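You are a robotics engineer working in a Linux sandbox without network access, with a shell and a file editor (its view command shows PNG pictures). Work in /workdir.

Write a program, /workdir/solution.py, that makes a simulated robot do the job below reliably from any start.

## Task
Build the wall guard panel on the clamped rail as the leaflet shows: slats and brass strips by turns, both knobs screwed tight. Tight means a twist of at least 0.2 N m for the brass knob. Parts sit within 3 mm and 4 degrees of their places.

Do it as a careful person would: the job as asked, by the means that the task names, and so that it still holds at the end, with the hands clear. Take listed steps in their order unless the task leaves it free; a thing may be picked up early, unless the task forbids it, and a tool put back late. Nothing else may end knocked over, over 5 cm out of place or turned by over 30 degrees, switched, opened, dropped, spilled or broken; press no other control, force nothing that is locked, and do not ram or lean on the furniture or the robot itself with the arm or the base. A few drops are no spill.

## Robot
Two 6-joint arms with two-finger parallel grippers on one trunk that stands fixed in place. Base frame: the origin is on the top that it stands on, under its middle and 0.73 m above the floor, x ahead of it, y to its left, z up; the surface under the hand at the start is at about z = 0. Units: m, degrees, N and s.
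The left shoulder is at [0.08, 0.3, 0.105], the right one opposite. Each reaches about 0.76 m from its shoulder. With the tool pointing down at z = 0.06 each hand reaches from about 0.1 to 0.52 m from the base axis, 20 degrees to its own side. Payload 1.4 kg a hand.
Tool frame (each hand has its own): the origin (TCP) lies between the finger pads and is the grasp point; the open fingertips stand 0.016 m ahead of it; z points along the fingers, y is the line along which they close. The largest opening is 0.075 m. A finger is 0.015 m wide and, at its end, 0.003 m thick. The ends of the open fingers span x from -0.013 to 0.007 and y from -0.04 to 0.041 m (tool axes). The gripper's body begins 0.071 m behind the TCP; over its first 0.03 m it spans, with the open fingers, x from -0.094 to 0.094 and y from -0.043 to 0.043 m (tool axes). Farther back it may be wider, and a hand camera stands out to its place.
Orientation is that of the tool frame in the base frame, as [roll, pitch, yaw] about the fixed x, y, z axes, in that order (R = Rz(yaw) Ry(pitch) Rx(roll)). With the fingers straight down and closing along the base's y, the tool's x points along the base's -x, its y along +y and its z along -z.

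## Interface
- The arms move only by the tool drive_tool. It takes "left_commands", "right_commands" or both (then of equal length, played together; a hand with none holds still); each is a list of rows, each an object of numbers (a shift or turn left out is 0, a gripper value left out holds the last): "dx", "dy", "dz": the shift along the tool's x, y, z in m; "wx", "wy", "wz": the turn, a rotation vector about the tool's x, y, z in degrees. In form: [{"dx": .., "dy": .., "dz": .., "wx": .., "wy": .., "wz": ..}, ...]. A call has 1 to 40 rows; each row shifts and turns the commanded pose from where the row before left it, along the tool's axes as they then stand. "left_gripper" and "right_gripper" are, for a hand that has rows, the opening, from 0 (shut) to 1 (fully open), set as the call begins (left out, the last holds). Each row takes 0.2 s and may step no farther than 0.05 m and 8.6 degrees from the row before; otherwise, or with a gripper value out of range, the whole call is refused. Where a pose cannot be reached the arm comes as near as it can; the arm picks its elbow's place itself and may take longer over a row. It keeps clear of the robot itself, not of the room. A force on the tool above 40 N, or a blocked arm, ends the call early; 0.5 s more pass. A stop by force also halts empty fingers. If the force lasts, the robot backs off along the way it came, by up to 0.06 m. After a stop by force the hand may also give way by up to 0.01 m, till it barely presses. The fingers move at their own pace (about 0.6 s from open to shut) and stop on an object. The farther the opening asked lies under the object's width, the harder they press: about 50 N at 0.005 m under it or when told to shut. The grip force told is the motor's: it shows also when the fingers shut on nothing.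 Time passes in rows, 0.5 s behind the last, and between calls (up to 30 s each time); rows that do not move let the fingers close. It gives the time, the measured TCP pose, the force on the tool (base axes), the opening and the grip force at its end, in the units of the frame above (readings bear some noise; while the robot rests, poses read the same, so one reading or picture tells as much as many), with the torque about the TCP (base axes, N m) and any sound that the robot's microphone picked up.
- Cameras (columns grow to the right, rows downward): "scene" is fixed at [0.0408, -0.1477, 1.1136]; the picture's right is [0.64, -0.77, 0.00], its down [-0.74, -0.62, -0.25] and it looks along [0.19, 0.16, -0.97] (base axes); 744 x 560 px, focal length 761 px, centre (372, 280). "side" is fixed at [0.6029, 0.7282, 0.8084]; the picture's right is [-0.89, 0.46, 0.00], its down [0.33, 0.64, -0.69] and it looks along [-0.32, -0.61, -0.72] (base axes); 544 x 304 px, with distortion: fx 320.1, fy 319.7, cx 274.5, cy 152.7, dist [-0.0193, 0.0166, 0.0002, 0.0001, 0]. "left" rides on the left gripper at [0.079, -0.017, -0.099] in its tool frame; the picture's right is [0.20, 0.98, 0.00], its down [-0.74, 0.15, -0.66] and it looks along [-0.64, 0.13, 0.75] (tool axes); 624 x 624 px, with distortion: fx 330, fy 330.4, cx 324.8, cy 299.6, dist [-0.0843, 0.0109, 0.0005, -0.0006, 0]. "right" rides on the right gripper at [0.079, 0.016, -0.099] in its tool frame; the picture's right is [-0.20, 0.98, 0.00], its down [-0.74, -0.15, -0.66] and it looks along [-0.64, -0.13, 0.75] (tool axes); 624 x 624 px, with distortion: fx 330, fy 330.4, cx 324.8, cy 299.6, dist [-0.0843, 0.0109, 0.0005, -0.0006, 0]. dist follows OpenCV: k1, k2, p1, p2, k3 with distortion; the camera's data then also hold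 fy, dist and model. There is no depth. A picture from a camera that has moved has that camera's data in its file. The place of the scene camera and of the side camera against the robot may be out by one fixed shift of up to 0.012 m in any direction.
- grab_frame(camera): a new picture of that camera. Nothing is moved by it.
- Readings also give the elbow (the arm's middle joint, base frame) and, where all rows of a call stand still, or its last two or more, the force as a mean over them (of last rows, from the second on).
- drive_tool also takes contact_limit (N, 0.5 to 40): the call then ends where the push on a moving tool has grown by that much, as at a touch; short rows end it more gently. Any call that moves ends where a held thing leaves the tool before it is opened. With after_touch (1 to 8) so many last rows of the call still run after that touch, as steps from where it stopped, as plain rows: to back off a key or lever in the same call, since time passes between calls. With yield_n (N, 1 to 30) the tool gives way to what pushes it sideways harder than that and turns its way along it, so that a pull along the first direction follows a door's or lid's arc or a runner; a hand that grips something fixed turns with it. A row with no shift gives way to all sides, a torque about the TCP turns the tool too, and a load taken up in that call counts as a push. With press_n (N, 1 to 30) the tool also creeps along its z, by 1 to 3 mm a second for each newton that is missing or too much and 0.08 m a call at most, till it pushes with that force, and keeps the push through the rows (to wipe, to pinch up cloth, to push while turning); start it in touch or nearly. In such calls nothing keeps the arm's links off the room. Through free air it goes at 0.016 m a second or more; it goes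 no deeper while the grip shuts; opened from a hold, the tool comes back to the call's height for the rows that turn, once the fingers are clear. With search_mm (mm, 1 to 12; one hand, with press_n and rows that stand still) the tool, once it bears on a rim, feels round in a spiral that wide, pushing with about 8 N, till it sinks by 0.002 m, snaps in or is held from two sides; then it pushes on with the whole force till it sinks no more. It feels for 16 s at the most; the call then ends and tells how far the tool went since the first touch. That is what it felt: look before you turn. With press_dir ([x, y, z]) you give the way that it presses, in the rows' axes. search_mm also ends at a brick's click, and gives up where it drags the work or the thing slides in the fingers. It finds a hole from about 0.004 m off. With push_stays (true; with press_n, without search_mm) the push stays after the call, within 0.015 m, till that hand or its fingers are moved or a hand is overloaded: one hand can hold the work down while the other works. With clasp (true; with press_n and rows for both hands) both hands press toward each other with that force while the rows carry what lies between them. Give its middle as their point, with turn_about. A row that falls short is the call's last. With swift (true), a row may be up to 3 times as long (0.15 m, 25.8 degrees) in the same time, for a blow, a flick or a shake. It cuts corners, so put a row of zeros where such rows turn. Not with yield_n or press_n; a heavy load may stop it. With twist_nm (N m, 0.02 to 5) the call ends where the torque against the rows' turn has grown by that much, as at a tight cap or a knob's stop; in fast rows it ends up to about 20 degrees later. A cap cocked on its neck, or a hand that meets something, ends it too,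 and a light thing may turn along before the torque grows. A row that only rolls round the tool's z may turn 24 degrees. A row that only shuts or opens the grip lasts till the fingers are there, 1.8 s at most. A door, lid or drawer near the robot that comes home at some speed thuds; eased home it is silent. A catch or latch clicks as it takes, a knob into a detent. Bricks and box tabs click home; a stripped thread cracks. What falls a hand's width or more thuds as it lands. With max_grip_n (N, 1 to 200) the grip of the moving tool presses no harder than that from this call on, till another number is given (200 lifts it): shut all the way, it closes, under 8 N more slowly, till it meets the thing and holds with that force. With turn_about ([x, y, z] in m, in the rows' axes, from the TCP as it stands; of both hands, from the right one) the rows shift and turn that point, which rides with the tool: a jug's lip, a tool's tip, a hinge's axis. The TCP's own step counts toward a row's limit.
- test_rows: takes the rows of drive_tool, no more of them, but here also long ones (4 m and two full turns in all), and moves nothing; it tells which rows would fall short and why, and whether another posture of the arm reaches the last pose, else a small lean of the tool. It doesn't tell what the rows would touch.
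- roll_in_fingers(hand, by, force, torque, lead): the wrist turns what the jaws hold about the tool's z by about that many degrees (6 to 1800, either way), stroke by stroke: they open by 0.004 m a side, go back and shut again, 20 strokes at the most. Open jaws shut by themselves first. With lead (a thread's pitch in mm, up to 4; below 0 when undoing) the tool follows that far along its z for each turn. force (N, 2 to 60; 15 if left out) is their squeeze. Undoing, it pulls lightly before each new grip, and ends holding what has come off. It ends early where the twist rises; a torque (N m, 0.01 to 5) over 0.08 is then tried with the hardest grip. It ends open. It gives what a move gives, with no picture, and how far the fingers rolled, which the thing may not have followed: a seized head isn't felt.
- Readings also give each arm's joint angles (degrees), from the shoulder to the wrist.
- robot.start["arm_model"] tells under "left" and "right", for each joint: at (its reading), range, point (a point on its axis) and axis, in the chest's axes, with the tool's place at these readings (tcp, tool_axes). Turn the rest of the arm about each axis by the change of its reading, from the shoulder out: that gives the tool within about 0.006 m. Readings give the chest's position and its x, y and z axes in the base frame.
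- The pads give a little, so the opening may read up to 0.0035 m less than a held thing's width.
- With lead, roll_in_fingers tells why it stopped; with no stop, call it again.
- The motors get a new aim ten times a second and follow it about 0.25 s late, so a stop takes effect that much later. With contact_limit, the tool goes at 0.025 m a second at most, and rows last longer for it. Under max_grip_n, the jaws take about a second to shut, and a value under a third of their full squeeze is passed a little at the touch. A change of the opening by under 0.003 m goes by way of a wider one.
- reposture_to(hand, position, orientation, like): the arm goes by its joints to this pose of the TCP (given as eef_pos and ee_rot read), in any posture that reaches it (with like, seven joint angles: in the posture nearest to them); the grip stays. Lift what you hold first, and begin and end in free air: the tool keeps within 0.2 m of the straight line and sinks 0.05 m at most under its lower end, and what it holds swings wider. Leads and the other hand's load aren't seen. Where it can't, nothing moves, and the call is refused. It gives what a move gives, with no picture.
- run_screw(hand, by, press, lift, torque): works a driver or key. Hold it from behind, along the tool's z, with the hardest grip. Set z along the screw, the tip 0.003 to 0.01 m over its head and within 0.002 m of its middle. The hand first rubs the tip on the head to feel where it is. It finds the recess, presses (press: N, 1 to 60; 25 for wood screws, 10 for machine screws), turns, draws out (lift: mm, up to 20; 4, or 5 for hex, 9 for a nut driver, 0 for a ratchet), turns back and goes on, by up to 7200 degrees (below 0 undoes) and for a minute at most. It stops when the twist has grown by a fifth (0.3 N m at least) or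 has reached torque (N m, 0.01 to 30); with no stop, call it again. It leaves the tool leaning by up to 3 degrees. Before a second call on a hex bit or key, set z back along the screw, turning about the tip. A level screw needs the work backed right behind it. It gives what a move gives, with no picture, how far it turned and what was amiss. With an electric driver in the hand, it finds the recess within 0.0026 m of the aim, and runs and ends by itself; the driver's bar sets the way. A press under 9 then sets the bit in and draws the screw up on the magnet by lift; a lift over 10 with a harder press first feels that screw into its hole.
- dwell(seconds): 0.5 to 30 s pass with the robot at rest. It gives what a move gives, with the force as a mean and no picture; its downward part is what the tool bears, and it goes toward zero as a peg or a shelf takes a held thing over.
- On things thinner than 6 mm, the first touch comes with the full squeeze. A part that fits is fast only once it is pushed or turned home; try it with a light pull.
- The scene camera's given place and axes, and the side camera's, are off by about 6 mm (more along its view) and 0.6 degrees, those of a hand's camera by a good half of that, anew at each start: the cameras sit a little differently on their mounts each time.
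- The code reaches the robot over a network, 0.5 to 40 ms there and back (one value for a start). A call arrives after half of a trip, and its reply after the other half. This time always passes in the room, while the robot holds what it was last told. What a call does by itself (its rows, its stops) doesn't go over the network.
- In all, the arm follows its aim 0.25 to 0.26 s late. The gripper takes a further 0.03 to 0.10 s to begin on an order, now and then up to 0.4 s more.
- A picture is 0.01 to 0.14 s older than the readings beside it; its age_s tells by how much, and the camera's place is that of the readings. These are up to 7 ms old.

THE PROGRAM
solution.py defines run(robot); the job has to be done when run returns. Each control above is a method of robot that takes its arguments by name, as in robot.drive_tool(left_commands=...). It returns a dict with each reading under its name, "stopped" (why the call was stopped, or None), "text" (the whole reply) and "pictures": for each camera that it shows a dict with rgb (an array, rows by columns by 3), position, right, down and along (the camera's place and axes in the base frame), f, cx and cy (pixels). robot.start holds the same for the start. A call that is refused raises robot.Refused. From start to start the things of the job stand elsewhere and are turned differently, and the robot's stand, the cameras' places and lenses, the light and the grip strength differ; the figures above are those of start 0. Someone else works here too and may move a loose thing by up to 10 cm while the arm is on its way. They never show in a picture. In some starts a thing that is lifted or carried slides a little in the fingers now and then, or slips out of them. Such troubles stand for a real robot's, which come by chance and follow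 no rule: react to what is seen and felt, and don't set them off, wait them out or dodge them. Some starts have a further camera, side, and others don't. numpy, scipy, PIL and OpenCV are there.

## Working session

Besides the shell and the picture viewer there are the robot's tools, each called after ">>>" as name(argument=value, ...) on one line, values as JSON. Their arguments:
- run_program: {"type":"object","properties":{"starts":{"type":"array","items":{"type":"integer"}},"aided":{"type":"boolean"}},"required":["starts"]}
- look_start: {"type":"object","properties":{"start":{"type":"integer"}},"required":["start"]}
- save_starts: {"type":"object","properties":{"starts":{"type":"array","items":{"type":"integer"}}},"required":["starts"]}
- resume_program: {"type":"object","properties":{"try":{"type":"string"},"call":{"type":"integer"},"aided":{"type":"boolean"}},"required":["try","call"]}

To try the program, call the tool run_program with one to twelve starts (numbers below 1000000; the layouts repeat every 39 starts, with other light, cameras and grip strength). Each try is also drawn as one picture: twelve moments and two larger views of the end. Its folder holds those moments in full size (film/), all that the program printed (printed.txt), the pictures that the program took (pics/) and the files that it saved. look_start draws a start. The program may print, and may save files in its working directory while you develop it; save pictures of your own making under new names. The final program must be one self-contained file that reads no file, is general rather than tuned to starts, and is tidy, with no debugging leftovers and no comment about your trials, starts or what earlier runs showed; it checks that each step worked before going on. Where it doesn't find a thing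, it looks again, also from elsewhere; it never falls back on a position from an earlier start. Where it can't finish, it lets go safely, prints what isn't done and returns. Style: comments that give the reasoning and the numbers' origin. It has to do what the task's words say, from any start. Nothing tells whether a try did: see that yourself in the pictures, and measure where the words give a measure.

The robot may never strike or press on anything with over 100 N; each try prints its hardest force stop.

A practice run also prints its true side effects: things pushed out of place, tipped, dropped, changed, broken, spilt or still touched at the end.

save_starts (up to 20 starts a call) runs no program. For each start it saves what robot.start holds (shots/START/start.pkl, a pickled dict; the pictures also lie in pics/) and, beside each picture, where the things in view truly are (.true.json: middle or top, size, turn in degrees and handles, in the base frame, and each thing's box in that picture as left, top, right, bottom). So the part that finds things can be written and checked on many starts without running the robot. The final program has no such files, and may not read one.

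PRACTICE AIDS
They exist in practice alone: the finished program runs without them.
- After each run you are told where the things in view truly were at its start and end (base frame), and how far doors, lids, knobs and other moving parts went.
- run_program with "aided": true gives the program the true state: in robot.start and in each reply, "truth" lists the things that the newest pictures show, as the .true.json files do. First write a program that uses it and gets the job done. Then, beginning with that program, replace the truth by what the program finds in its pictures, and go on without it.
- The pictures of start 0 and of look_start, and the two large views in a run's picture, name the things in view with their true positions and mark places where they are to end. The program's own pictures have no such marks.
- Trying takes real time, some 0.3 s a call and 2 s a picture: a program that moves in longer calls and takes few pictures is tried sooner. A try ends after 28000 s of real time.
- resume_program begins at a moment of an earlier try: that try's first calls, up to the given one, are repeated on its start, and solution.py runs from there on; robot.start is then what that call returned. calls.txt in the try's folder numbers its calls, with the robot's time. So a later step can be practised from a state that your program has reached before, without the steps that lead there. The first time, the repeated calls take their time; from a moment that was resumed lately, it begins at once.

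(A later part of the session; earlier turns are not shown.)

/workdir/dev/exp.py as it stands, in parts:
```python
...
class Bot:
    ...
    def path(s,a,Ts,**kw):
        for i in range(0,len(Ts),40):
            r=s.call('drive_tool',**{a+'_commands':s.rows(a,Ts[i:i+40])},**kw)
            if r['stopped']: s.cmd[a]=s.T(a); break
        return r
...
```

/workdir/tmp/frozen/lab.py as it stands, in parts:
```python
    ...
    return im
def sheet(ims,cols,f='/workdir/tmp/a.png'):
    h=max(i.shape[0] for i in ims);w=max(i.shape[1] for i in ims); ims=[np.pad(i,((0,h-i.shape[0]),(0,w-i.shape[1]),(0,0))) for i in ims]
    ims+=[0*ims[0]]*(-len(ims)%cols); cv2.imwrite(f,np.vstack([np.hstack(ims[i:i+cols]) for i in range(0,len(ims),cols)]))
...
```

>>> run_program(starts=[146,147,148])

```text
start 146: the program ran to its end; ended at 2132 s after 1061 calls; force stops 0; side effects: none; picture: runs/029_start146/film.png
truly, at the start (base frame, m): grooved stile middle [0.128, 0.141, 0.076], turned 135.0 degrees; grooved stile middle [0.375, -0.427, 0.076], turned -14.0 degrees; teak slat middle [0.372, 0.376, 0.009], turned 13.0 degrees; brass strip middle [0.451, -0.179, 0.006], turned -165.0 degrees; teak slat middle [0.405, 0.302, 0.015], turned 0.0 degrees; brass strip middle [0.405, -0.258, 0.012], turned 0.0 degrees; teak slat middle [0.405, 0.265, 0.015], turned 0.0 degrees; brass strip middle [0.405, -0.295, 0.012], turned 0.0 degrees; teak slat middle [0.405, 0.228, 0.015], turned 0.0 degrees; brass strip middle [0.405, -0.332, 0.012], turned 0.0 degrees; teak slat middle [0.411, 0.167, 0.009], turned 3.0 degrees; brass strip middle [0.405, -0.369, 0.012], turned 0.0 degrees; top rail middle [0.206, -0.103, 0.009], turned -81.0 degrees; brass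 knob middle [0.339, 0.082, 0.013], turned -156.0 degrees; brass knob middle [0.321, -0.028, 0.016], turned 160.0 degrees; plate nut middle [0.425, 0.465, 0.01], turned 90.0 degrees
truly, at the end (base frame, m): grooved stile middle [0.425, -0.14, 0.1], turned 90.0 degrees; grooved stile middle [0.425, 0.11, 0.1], turned -90.0 degrees; teak slat middle [0.425, -0.015, 0.063], turned -90.0 degrees; brass strip middle [0.425, -0.014, 0.168], turned -90.0 degrees; teak slat middle [0.425, -0.015, 0.123], turned -90.0 degrees; brass strip middle [0.425, -0.015, 0.078], turned 90.0 degrees; teak slat middle [0.425, -0.015, 0.093], turned -90.0 degrees; brass strip middle [0.425, -0.015, 0.048], turned 90.0 degrees; teak slat middle [0.425, -0.015, 0.033], turned -90.0 degrees; brass strip middle [0.425, -0.015, 0.108], turned 90.0 degrees; teak slat middle [0.425, -0.014, 0.153], turned -90.0 degrees; brass strip middle [0.425, -0.015, 0.138], turned 90.0 degrees; top rail middle [0.425, -0.016, 0.184], turned -90.0 degrees; brass knob middle [0.425, -0.143, 0.203], turned -113.0 degrees; brass knob middle [0.425, 0.113, 0.203], turned 114.0 degrees; plate nut middle [0.345, 0.465, 0.01], turned 90.0 degrees
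The right hand has tightened a knob to 0.39 N m.
The left hand has tightened a knob to 0.43 N m.
The right hand has tightened a knob to 0.40 N m.
The panel is built, and both knobs are tight.

start 147: the program ran to its end; ended at 2379 s after 1173 calls; force stops 0; side effects: none; picture: runs/029_start147/film.png
truly, at the start (base frame, m): grooved stile middle [0.068, 0.142, 0.076], turned 28.0 degrees; grooved stile middle [0.172, -0.169, 0.076], turned 18.0 degrees; teak slat middle [0.425, 0.447, 0.009], turned 179.0 degrees; brass strip middle [0.355, -0.171, 0.012], turned 0.0 degrees; teak slat middle [0.355, 0.352, 0.015], turned 0.0 degrees; brass strip middle [0.355, -0.208, 0.012], turned 0.0 degrees; teak slat middle [0.355, 0.315, 0.015], turned 0.0 degrees; brass strip middle [0.355, -0.245, 0.012], turned 0.0 degrees; teak slat middle [0.355, 0.278, 0.015], turned 0.0 degrees; brass strip middle [0.362, -0.283, 0.012], turned 0.0 degrees; teak slat middle [0.346, 0.206, 0.009], turned 0.0 degrees; brass strip middle [0.325, -0.359, 0.006], turned -2.0 degrees; top rail middle [0.18, 0.131, 0.009], turned -96.0 degrees; brass knob middle [0.3, 0.154, 0.01], turned -153.0 degrees; brass knob middle [0.316, 0.035, 0.01], turned 82.0 degrees; plate nut middle [0.375, 0.515, 0.01], turned 90.0 degrees
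truly, at the end (base frame, m): grooved stile middle [0.375, 0.16, 0.1], turned -90.0 degrees; grooved stile middle [0.375, -0.09, 0.1], turned 89.0 degrees; teak slat middle [0.375, 0.035, 0.033], turned 90.0 degrees; brass strip middle [0.376, 0.036, 0.138], turned 90.0 degrees; teak slat middle [0.376, 0.034, 0.123], turned -90.0 degrees; brass strip middle [0.376, 0.036, 0.078], turned 90.0 degrees; teak slat middle [0.375, 0.035, 0.093], turned -90.0 degrees; brass strip middle [0.375, 0.036, 0.048], turned 90.0 degrees; teak slat middle [0.375, 0.035, 0.063], turned -90.0 degrees; brass strip middle [0.376, 0.036, 0.108], turned 90.0 degrees; teak slat middle [0.376, 0.034, 0.153], turned -90.0 degrees; brass strip middle [0.376, 0.034, 0.168], turned 90.0 degrees; top rail middle [0.376, 0.035, 0.184], turned -90.0 degrees; brass knob middle [0.375, -0.093, 0.203], turned -111.0 degrees; brass knob middle [0.375, 0.163, 0.203], turned 56.0 degrees; plate nut middle [0.295, 0.515, 0.01], turned 90.0 degrees
Setback: the slat is not seen where it was put
Setback: the brass strip has slid in the fingers
The right hand has tightened a knob to 0.46 N m.
The left hand has tightened a knob to 0.39 N m.
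The right hand has tightened a knob to 0.43 N m.
The panel is built, and both knobs are tight.

start 148: the program ran to its end; ended at 2071 s after 1010 calls; force stops 0; side effects: none; picture: runs/029_start148/film.png
truly, at the start (base frame, m): grooved stile middle [0.341, 0.444, 0.076], turned 60.0 degrees; grooved stile middle [0.225, 0.132, 0.076], turned 16.0 degrees; teak slat middle [0.535, 0.416, 0.009], turned 2.0 degrees; brass strip middle [0.391, -0.136, 0.006], turned 1.0 degrees; teak slat middle [0.405, 0.352, 0.015], turned 0.0 degrees; brass strip middle [0.39, -0.171, 0.012], turned 0.0 degrees; teak slat middle [0.405, 0.315, 0.015], turned 0.0 degrees; brass strip middle [0.405, -0.245, 0.012], turned 0.0 degrees; teak slat middle [0.405, 0.278, 0.015], turned 0.0 degrees; brass strip middle [0.405, -0.282, 0.012], turned 0.0 degrees; teak slat middle [0.452, 0.19, 0.009], turned -18.0 degrees; brass strip middle [0.32, -0.355, 0.006], turned 21.0 degrees; top rail middle [0.157, 0.059, 0.009], turned -85.0 degrees; brass knob middle [0.222, 0.009, 0.01], turned 159.0 degrees; brass knob middle [0.339, 0.061, 0.013], turned -49.0 degrees; plate nut middle [0.425, 0.515, 0.01], turned 90.0 degrees
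truly, at the end (base frame, m): grooved stile middle [0.425, -0.09, 0.1], turned 90.0 degrees; grooved stile middle [0.425, 0.16, 0.1], turned -90.0 degrees; teak slat middle [0.425, 0.035, 0.093], turned -90.0 degrees; brass strip middle [0.425, 0.035, 0.138], turned -90.0 degrees; teak slat middle [0.425, 0.035, 0.123], turned -90.0 degrees; brass strip middle [0.425, 0.034, 0.048], turned 90.0 degrees; teak slat middle [0.425, 0.035, 0.063], turned -90.0 degrees; brass strip middle [0.425, 0.035, 0.108], turned 90.0 degrees; teak slat middle [0.425, 0.035, 0.033], turned -90.0 degrees; brass strip middle [0.425, 0.034, 0.078], turned 90.0 degrees; teak slat middle [0.425, 0.035, 0.153], turned -90.0 degrees; brass strip middle [0.425, 0.034, 0.168], turned -90.0 degrees; top rail middle [0.425, 0.036, 0.184], turned -90.0 degrees; brass knob middle [0.425, 0.163, 0.203], turned 147.0 degrees; brass knob middle [0.425, -0.093, 0.203], turned -1.0 degrees; plate nut middle [0.345, 0.515, 0.01], turned 90.0 degrees
The right hand has tightened a knob to 0.40 N m.
The left hand has tightened a knob to 0.51 N m.
The right hand has tightened a knob to 0.53 N m.
The panel is built, and both knobs are tight.
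```

```bash
cd /workdir; md5sum solution.py
```

```text
c47da7aa3331dd8830b729f8a2cec105  solution.py
```

>>> run_program(starts=[149,151,152])

```text
start 149: the program ran to its end; ended at 2406 s after 1130 calls; force stops 0; side effects: none; picture: runs/030_start149/film.png
truly, at the start (base frame, m): grooved stile middle [0.491, -0.061, 0.076], turned -109.0 degrees; grooved stile middle [0.381, 0.152, 0.076], turned 130.0 degrees; teak slat middle [0.319, 0.423, 0.009], turned -2.0 degrees; brass strip middle [0.428, -0.14, 0.005], turned -6.0 degrees; teak slat middle [0.405, 0.352, 0.015], turned 0.0 degrees; brass strip middle [0.405, -0.208, 0.012], turned 0.0 degrees; teak slat middle [0.405, 0.315, 0.015], turned 0.0 degrees; brass strip middle [0.405, -0.245, 0.012], turned 0.0 degrees; teak slat middle [0.405, 0.278, 0.015], turned 0.0 degrees; brass strip middle [0.447, -0.382, 0.006], turned 1.0 degrees; teak slat middle [0.42, 0.219, 0.009], turned -1.0 degrees; brass strip middle [0.417, -0.344, 0.006], turned 3.0 degrees; top rail middle [0.189, 0.029, 0.009], turned -80.0 degrees; brass knob middle [0.472, 0.122, 0.012], turned 125.0 degrees; brass knob middle [0.363, 0.014, 0.01], turned -166.0 degrees; plate nut middle [0.425, 0.515, 0.01], turned 90.0 degrees
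truly, at the end (base frame, m): grooved stile middle [0.425, 0.159, 0.1], turned -90.0 degrees; grooved stile middle [0.425, -0.09, 0.1], turned 90.0 degrees; teak slat middle [0.425, 0.035, 0.033], turned -90.0 degrees; brass strip middle [0.489, 0.129, 0.031], turned 34.0 degrees; teak slat middle [0.405, 0.352, 0.015], turned 0.0 degrees; brass strip middle [0.14, 0.066, 0.006], turned 101.0 degrees; teak slat middle [0.405, 0.315, 0.015], turned 0.0 degrees; brass strip middle [0.122, -0.011, 0.006], turned 99.0 degrees; teak slat middle [0.425, 0.035, 0.06], turned -90.0 degrees; brass strip middle [0.37, -0.375, 0.006], turned 1.0 degrees; teak slat middle [0.42, 0.219, 0.009], turned -1.0 degrees; brass strip middle [0.235, 0.06, 0.006], turned 105.0 degrees; top rail middle [0.216, -0.058, 0.009], turned -73.0 degrees; brass knob middle [0.234, 0.224, 0.01], turned 116.0 degrees; brass knob middle [0.225, -0.235, 0.01], turned -34.0 degrees; plate nut middle [0.345, 0.515, 0.01], turned 90.0 degrees
Setback: the slat is not seen where it was put
Setback: something holds the right arm back
Setback: something holds the right arm back
Setback: the fingers do not find the slat
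Setback: the fingers do not find the slat
Setback: the fingers do not find the slat
Setback: the fingers do not find the slat
Setback: there is no way to put a slat in
Not done: 4 x slat, 4 x brass strip, 1 x top rail, 2 x knob

start 151: the program ran to its end; ended at 2590 s after 1275 calls; force stops 0; side effects: none; picture: runs/030_start151/film.png
truly, at the start (base frame, m): grooved stile middle [0.476, 0.435, 0.076], turned 158.0 degrees; grooved stile middle [0.516, -0.077, 0.076], turned -33.0 degrees; teak slat middle [0.362, 0.378, 0.009], turned -7.0 degrees; brass strip middle [0.423, -0.198, 0.006], turned 2.0 degrees; teak slat middle [0.417, 0.319, 0.015], turned 0.0 degrees; brass strip middle [0.422, -0.241, 0.012], turned 0.0 degrees; teak slat middle [0.405, 0.265, 0.015], turned 0.0 degrees; brass strip middle [0.405, -0.295, 0.012], turned 0.0 degrees; teak slat middle [0.405, 0.228, 0.015], turned 0.0 degrees; brass strip middle [0.405, -0.332, 0.012], turned 0.0 degrees; teak slat middle [0.482, 0.082, 0.009], turned 101.0 degrees; brass strip middle [0.349, -0.421, 0.006], turned 12.0 degrees; top rail middle [0.141, -0.001, 0.009], turned -83.0 degrees; brass knob middle [0.223, -0.031, 0.01], turned 53.0 degrees; brass knob middle [0.339, -0.008, 0.013], turned 21.0 degrees; plate nut middle [0.425, 0.465, 0.01], turned 90.0 degrees
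truly, at the end (base frame, m): grooved stile middle [0.425, -0.14, 0.1], turned 90.0 degrees; grooved stile middle [0.425, 0.11, 0.1], turned -90.0 degrees; teak slat middle [0.425, -0.015, 0.063], turned -90.0 degrees; brass strip middle [0.425, -0.014, 0.138], turned 90.0 degrees; teak slat middle [0.425, -0.015, 0.123], turned -90.0 degrees; brass strip middle [0.425, -0.014, 0.108], turned 90.0 degrees; teak slat middle [0.426, -0.015, 0.093], turned -90.0 degrees; brass strip middle [0.425, -0.014, 0.048], turned 90.0 degrees; teak slat middle [0.425, -0.014, 0.033], turned -90.0 degrees; brass strip middle [0.425, -0.015, 0.078], turned 90.0 degrees; teak slat middle [0.425, -0.014, 0.153], turned 90.0 degrees; brass strip middle [0.425, -0.015, 0.168], turned -90.0 degrees; top rail middle [0.424, -0.014, 0.184], turned -90.0 degrees; brass knob middle [0.425, -0.143, 0.203], turned -46.0 degrees; brass knob middle [0.425, 0.113, 0.203], turned 19.0 degrees; plate nut middle [0.345, 0.465, 0.01], turned 90.0 degrees
Setback: something holds the left arm back
Setback: the left arm cannot reach that far
Setback: the brass strip is not seen in the fingers
The left hand has tightened a knob to 0.41 N m.
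The right hand has tightened a knob to 0.39 N m.
The left hand has tightened a knob to 0.41 N m.
The panel is built, and both knobs are tight.

start 152: the program ran to its end; ended at 2490 s after 1310 calls; force stops 0; side effects: none; picture: runs/030_start152/film.png
truly, at the start (base frame, m): grooved stile middle [0.509, 0.143, 0.076], turned -87.0 degrees; grooved stile middle [0.412, 0.153, 0.076], turned -172.0 degrees; teak slat middle [0.44, 0.374, 0.009], turned -177.0 degrees; brass strip middle [0.396, -0.184, 0.006], turned -7.0 degrees; teak slat middle [0.421, 0.321, 0.015], turned 1.0 degrees; brass strip middle [0.426, -0.258, 0.012], turned -1.0 degrees; teak slat middle [0.405, 0.265, 0.015], turned 0.0 degrees; brass strip middle [0.38, -0.296, 0.012], turned 0.0 degrees; teak slat middle [0.405, 0.228, 0.015], turned 0.0 degrees; brass strip middle [0.405, -0.332, 0.012], turned 0.0 degrees; teak slat middle [0.405, 0.191, 0.015], turned 0.0 degrees; brass strip middle [0.346, -0.423, 0.006], turned -12.0 degrees; top rail middle [0.212, -0.091, 0.009], turned -88.0 degrees; brass knob middle [0.366, 0.07, 0.01], turned 26.0 degrees; brass knob middle [0.362, -0.026, 0.01], turned 166.0 degrees; plate nut middle [0.425, 0.465, 0.01], turned 90.0 degrees
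truly, at the end (base frame, m): grooved stile middle [0.425, -0.14, 0.1], turned 90.0 degrees; grooved stile middle [0.425, 0.11, 0.1], turned -90.0 degrees; teak slat middle [0.425, -0.014, 0.093], turned 90.0 degrees; brass strip middle [0.425, -0.016, 0.168], turned 90.0 degrees; teak slat middle [0.425, -0.014, 0.153], turned -90.0 degrees; brass strip middle [0.425, -0.015, 0.108], turned 90.0 degrees; teak slat middle [0.425, -0.014, 0.063], turned -90.0 degrees; brass strip middle [0.425, -0.016, 0.048], turned 90.0 degrees; teak slat middle [0.425, -0.014, 0.033], turned -90.0 degrees; brass strip middle [0.425, -0.016, 0.078], turned 90.0 degrees; teak slat middle [0.425, -0.014, 0.123], turned -90.0 degrees; brass strip middle [0.425, -0.015, 0.138], turned 90.0 degrees; top rail middle [0.424, -0.014, 0.184], turned -90.0 degrees; brass knob middle [0.425, 0.113, 0.203], turned -5.0 degrees; brass knob middle [0.425, -0.143, 0.203], turned -135.0 degrees; plate nut middle [0.345, 0.465, 0.01], turned 90.0 degrees
Setback: the slat has slid in the fingers
Setback: the top rail does not go in
The left hand has tightened a knob to 0.42 N m.
The right hand has tightened a knob to 0.38 N m.
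The left hand has tightened a knob to 0.74 N m.
The panel is built, and both knobs are tight.
```

View /workdir/runs/030_start149/film.png

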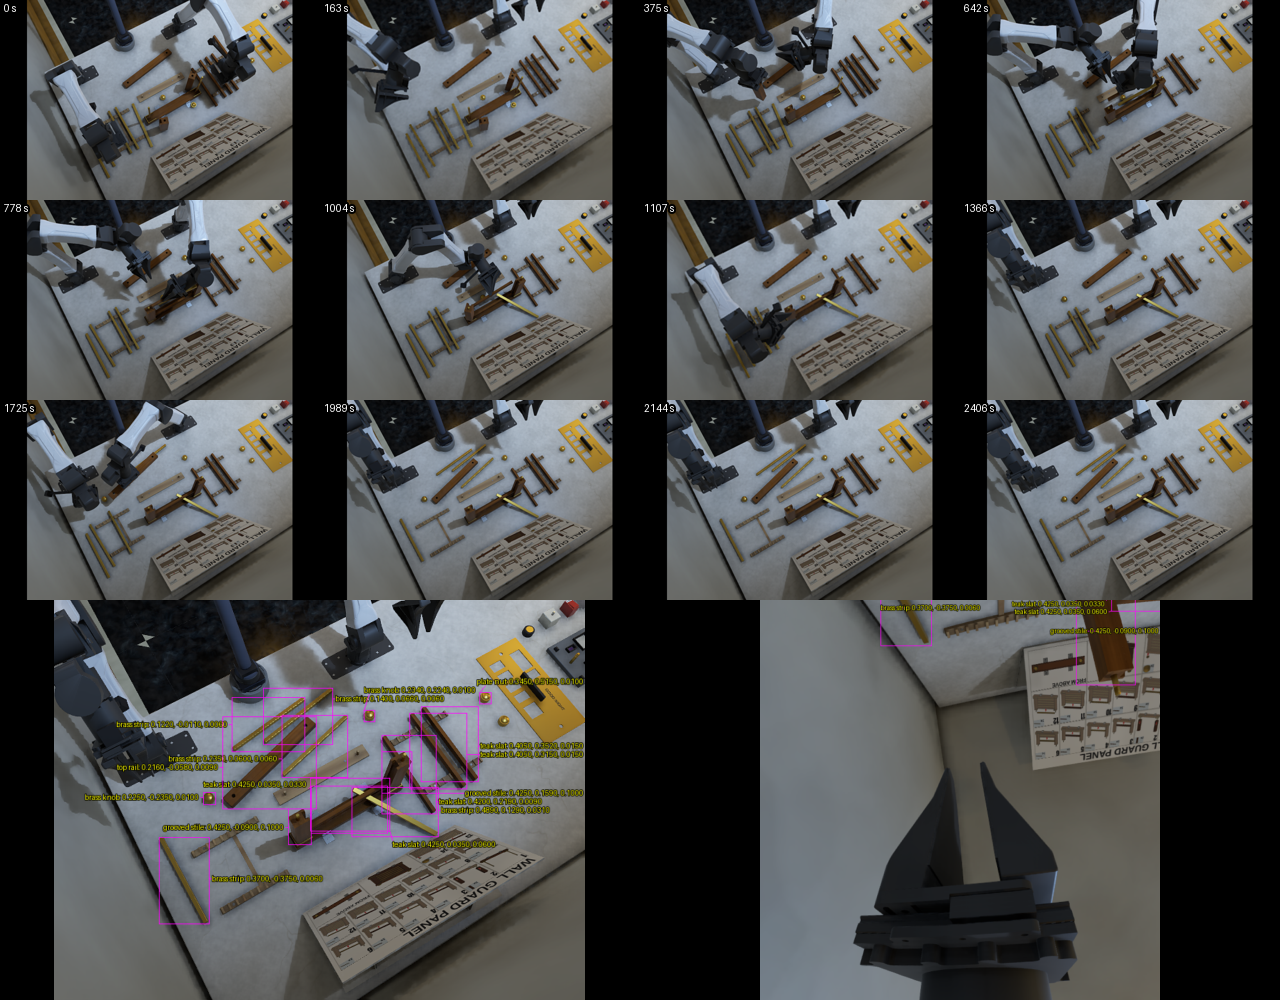

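```bash
cd /workdir; md5sum solution.py runs/028_*/solution.py runs/029_*/solution.py runs/030_*/solution.py | cut -c1-70; cat runs/030_start149/printed.txt; ls runs/030_start149/film; ls runs/030_start149/pics | grep png | wc -l; awk '{print $4}' runs/030_start149/calls.txt | sort | uniq -c; python - <<'EOF'
import glob,os
L=[l.split() for l in open('/workdir/runs/030_start149/calls.txt')]
G=[(l[0],l[1]) for l in L if l[-1]=='grab_frame']
fs=sorted((f for f in glob.glob('/workdir/runs/030_start149/pics/*.png') if '/000_' not in f),key=lambda f:int(os.path.basename(f).split('_')[0]))
print(len(G),len(fs))
print(' '.join(f"{os.path.basename(f)[:-4].replace('_','')[:4]}@{float(g[1]):.0f}" for f,g in list(zip(fs,G))[:200]))
EOF
```

```text
c47da7aa3331dd8830b729f8a2cec105  solution.py
c47da7aa3331dd8830b729f8a2cec105  runs/028_start139/solution.py
c47da7aa3331dd8830b729f8a2cec105  runs/028_start140/solution.py
c47da7aa3331dd8830b729f8a2cec105  runs/028_start143/solution.py
c47da7aa3331dd8830b729f8a2cec105  runs/028_start145/solution.py
c47da7aa3331dd8830b729f8a2cec105  runs/029_start146/solution.py
c47da7aa3331dd8830b729f8a2cec105  runs/029_start147/solution.py
c47da7aa3331dd8830b729f8a2cec105  runs/029_start148/solution.py
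c47da7aa3331dd8830b729f8a2cec105  runs/030_start149/solution.py
c47da7aa3331dd8830b729f8a2cec105  runs/030_start151/solution.py
c47da7aa3331dd8830b729f8a2cec105  runs/030_start152/solution.py
Setback: the slat is not seen where it was put
Setback: something holds the right arm back
Setback: something holds the right arm back
Setback: the fingers do not find the slat
Setback: the fingers do not find the slat
Setback: the fingers do not find the slat
Setback: the fingers do not find the slat
Setback: there is no way to put a slat in
Not done: 4 x slat, 4 x brass strip, 1 x top rail, 2 x knob
00_0s.png
01_163s.png
02_375s.png
03_642s.png
04_778s.png
05_1004s.png
06_1107s.png
07_1366s.png
08_1725s.png
09_1989s.png
10_2144s.png
11_2406s.png
402
    703 drive_tool
     24 dwell
    398 grab_frame
      5 reposture_to
398 398
007s@11 008s@11 012l@17 016l@23 020l@30 024l@35 028l@42 032l@49 036l@55 040l@65 044l@72 048l@78 052l@85 056l@92 060r@98 064r@104 068r@110 072r@116 076r@123 080r@129 083r@136 087r@146 091r@153 094r@158 098r@165 102r@172 108l@216 120l@236 121r@236 122s@236 127l@246 128r@246 135r@264 147r@282 148l@282 149s@282 156r@293 157l@293 158s@293 162r@300 163l@300 164s@300 176r@322 177l@322 186r@353 200r@375 201l@375 202s@375 209r@388 210l@388 215l@401 227l@423 228r@423 229s@423 233l@428 234r@428 235s@428 238l@432 239r@432 240s@432 251l@455 252r@455 258l@471 268l@490 269r@490 270s@490 274l@496 275r@496 276s@496 281l@505 282r@505 283s@505 294l@532 295r@532 301r@547 310r@568 311l@568 312s@568 316r@573 317l@573 318s@573 328r@589 329l@589 330s@589 338r@607 339l@607 345l@621 355l@642 356r@642 357s@642 360l@647 361r@647 362s@647 369l@657 370r@657 371s@657 377l@668 378r@668 379s@668 386l@685 387r@685 388s@685 397l@703 398r@703 399s@703 409l@718 410r@718 411s@718 416l@729 417r@729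 418s@729 422l@737 423r@737 424s@737 431l@747 432r@747 433s@747 437l@754 438r@754 439s@754 449l@770 450r@770 451s@770 456l@778 457r@778 458s@778 468l@794 469r@794 470s@794 477l@809 478r@809 479s@809 487l@829 488r@829 492s@842 493s@842 495l@844 497l@848 499l@851 501l@853 503l@856 505l@860 507l@863 509l@870 511l@874 513l@876 515l@880 517l@884 520r@887 522r@890 524r@893 526r@895 528r@899 530r@902 532r@905 534r@912 536r@916 538r@919 540r@922 542r@926 548r@958 557r@974 558l@974 559s@974 571r@997 572l@997 573s@997 577r@1004 578l@1004 579s@1004 589r@1020 590l@1020 591s@1020 594r@1024 595l@1024 596s@1024 608s@1050 609s@1050 611l@1053 613l@1056 615l@1059 617l@1061 619l@1065 621l@1068 623l@1071 625l@1078 627l@1082 629l@1085 631l@1088 633l@1092 635r@1095 637r@1098 639r@1101 641r@1103 644r@1107 646r@1111 648r@1114 650r@1121 652r@1124 654r@1127
```

```bash
cd /workdir; python - <<'EOF'
import cv2,numpy as np,glob
d='runs/030_start149/pics/'
ims=[]
for n,c,t in (('330','scene',589),('339','left',607),('357','scene',642),('379','scene',668),('399','scene',703),('424','scene',737),('458','scene',778),('492','scene',842)):
    f=glob.glob(d+f'{n}_*.png'); f=[x for x in f if x.endswith('.png')][0]; a=cv2.imread(f)
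    a=a[150:410,270:590] if a.shape[1]>700 else cv2.resize(a[:507],(320,260))
    a=(255*(a/255.)**0.7).astype('u1'); a=cv2.resize(a,None,fx=1.15,fy=1.15,interpolation=cv2.INTER_CUBIC)
    cv2.putText(a,f'{t}s '+f.split('_')[-1][:-4],(4,16),0,.5,(0,255,255),1); ims.append(a)
cv2.imwrite('tmp/a.png',np.vstack([np.hstack(ims[:4]),np.hstack(ims[4:])]))
EOF
```

```text
(no output)
```

View /workdir/tmp/a.png

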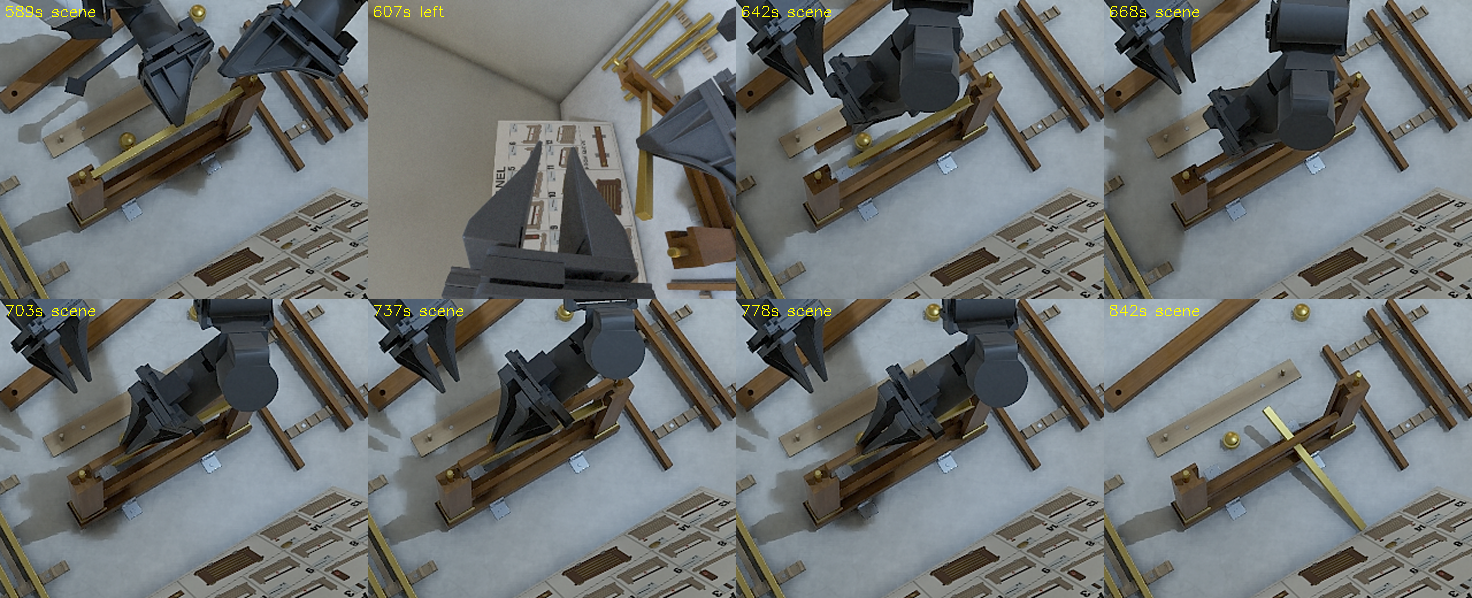

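```bash
cd /workdir; python - <<'EOF'
import cv2,numpy as np,glob,os,re
rows=[]
for run in ('030_start151','030_start152','029_start147'):
    L=[l.split() for l in open(f'runs/{run}/calls.txt')]
    G=[float(l[1]) for l in L if l[-1]=='grab_frame']
    fs=sorted((f for f in glob.glob(f'runs/{run}/pics/*.png') if '/000_' not in f),key=lambda f:int(os.path.basename(f).split('_')[0]))
    c=''.join({'scene':'S','side':'d','left':'l','right':'r'}[f.split('_')[-1][:-4]] for f in fs)
    for m in list(re.finditer('Sd?l{8,}r{8,}',c))[1:]:
        i=m.start(); prev=[j for j in range(i) if c[j]=='S'][-2:]
        ims=[]
        for j in prev+[i]:
            a=cv2.imread(fs[j])[70:490,130:690]; a=cv2.resize((255*(a/255.)**0.7).astype('u1'),(400,300),interpolation=cv2.INTER_AREA)
            cv2.putText(a,f'{run[-3:]} {G[j]:.0f}s',(4,16),0,.55,(0,255,255),2); ims.append(a)
        rows.append(np.hstack(ims)); print(run,G[i])
cv2.imwrite('tmp/a.png',np.vstack(rows[:3])); cv2.imwrite('tmp/b.png',np.vstack(rows[3:]))
EOF
```

```text
030_start151 383.7
030_start151 554.2
030_start151 1473.9
030_start152 982.8
030_start152 1531.7
029_start147 471.1
029_start147 1223.9
```

View /workdir/tmp/a.png

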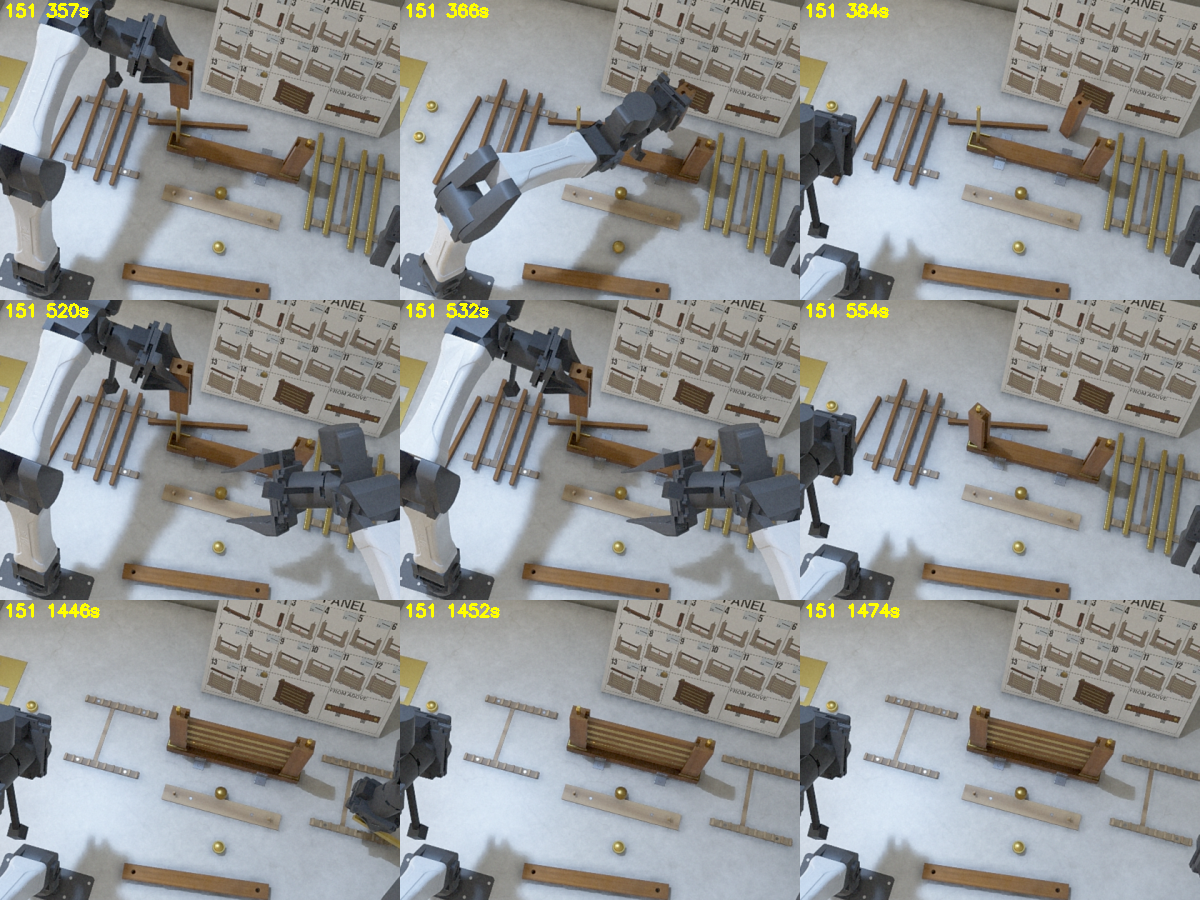

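View /workdir/tmp/b.png

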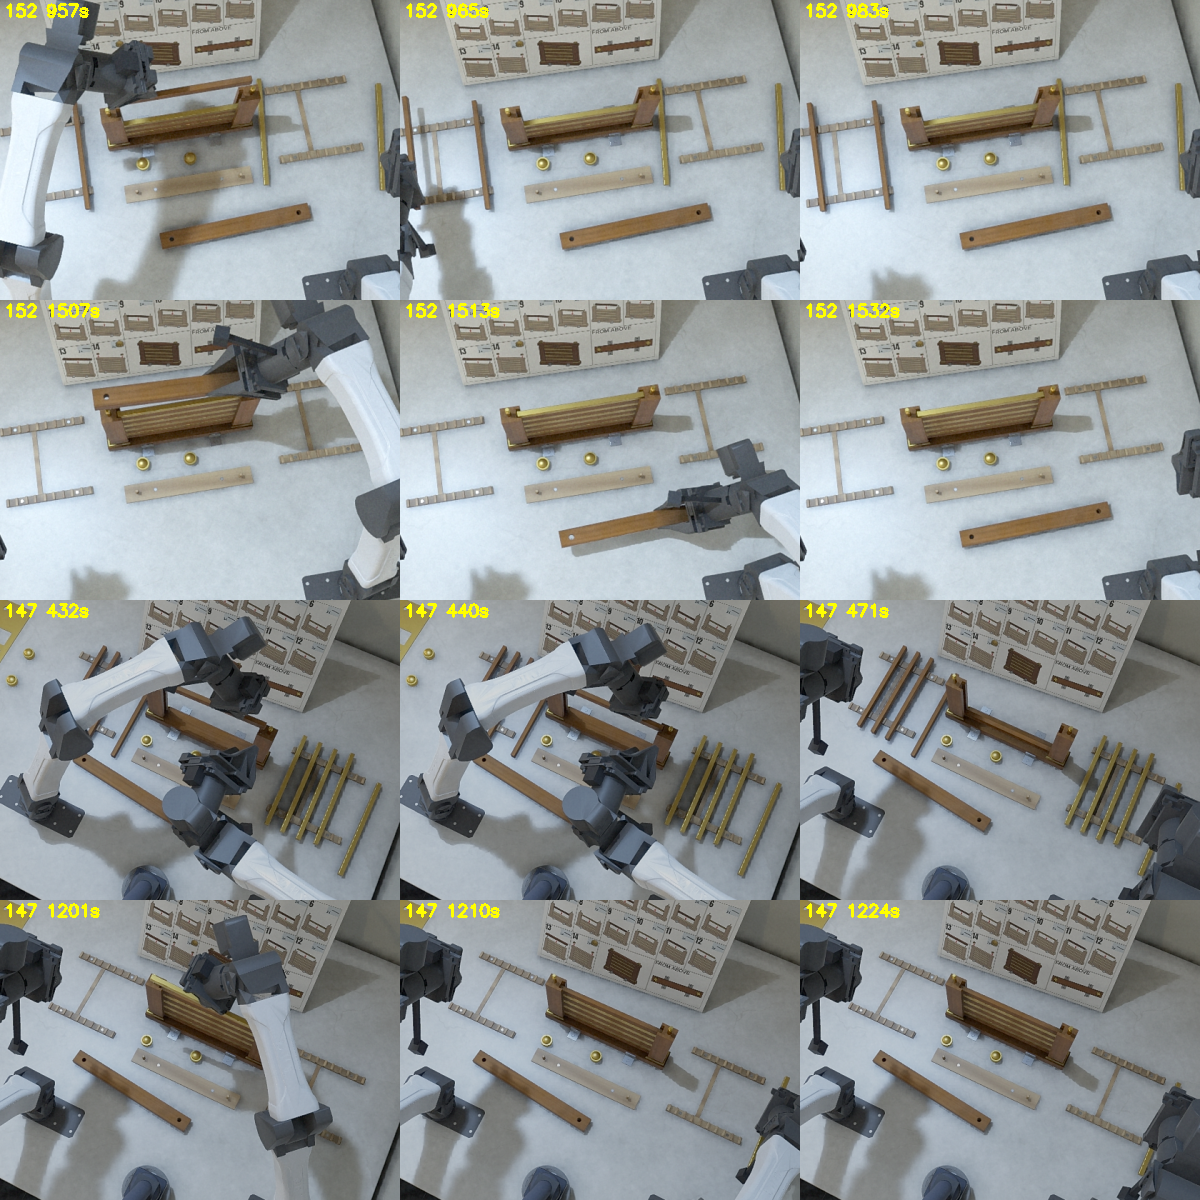

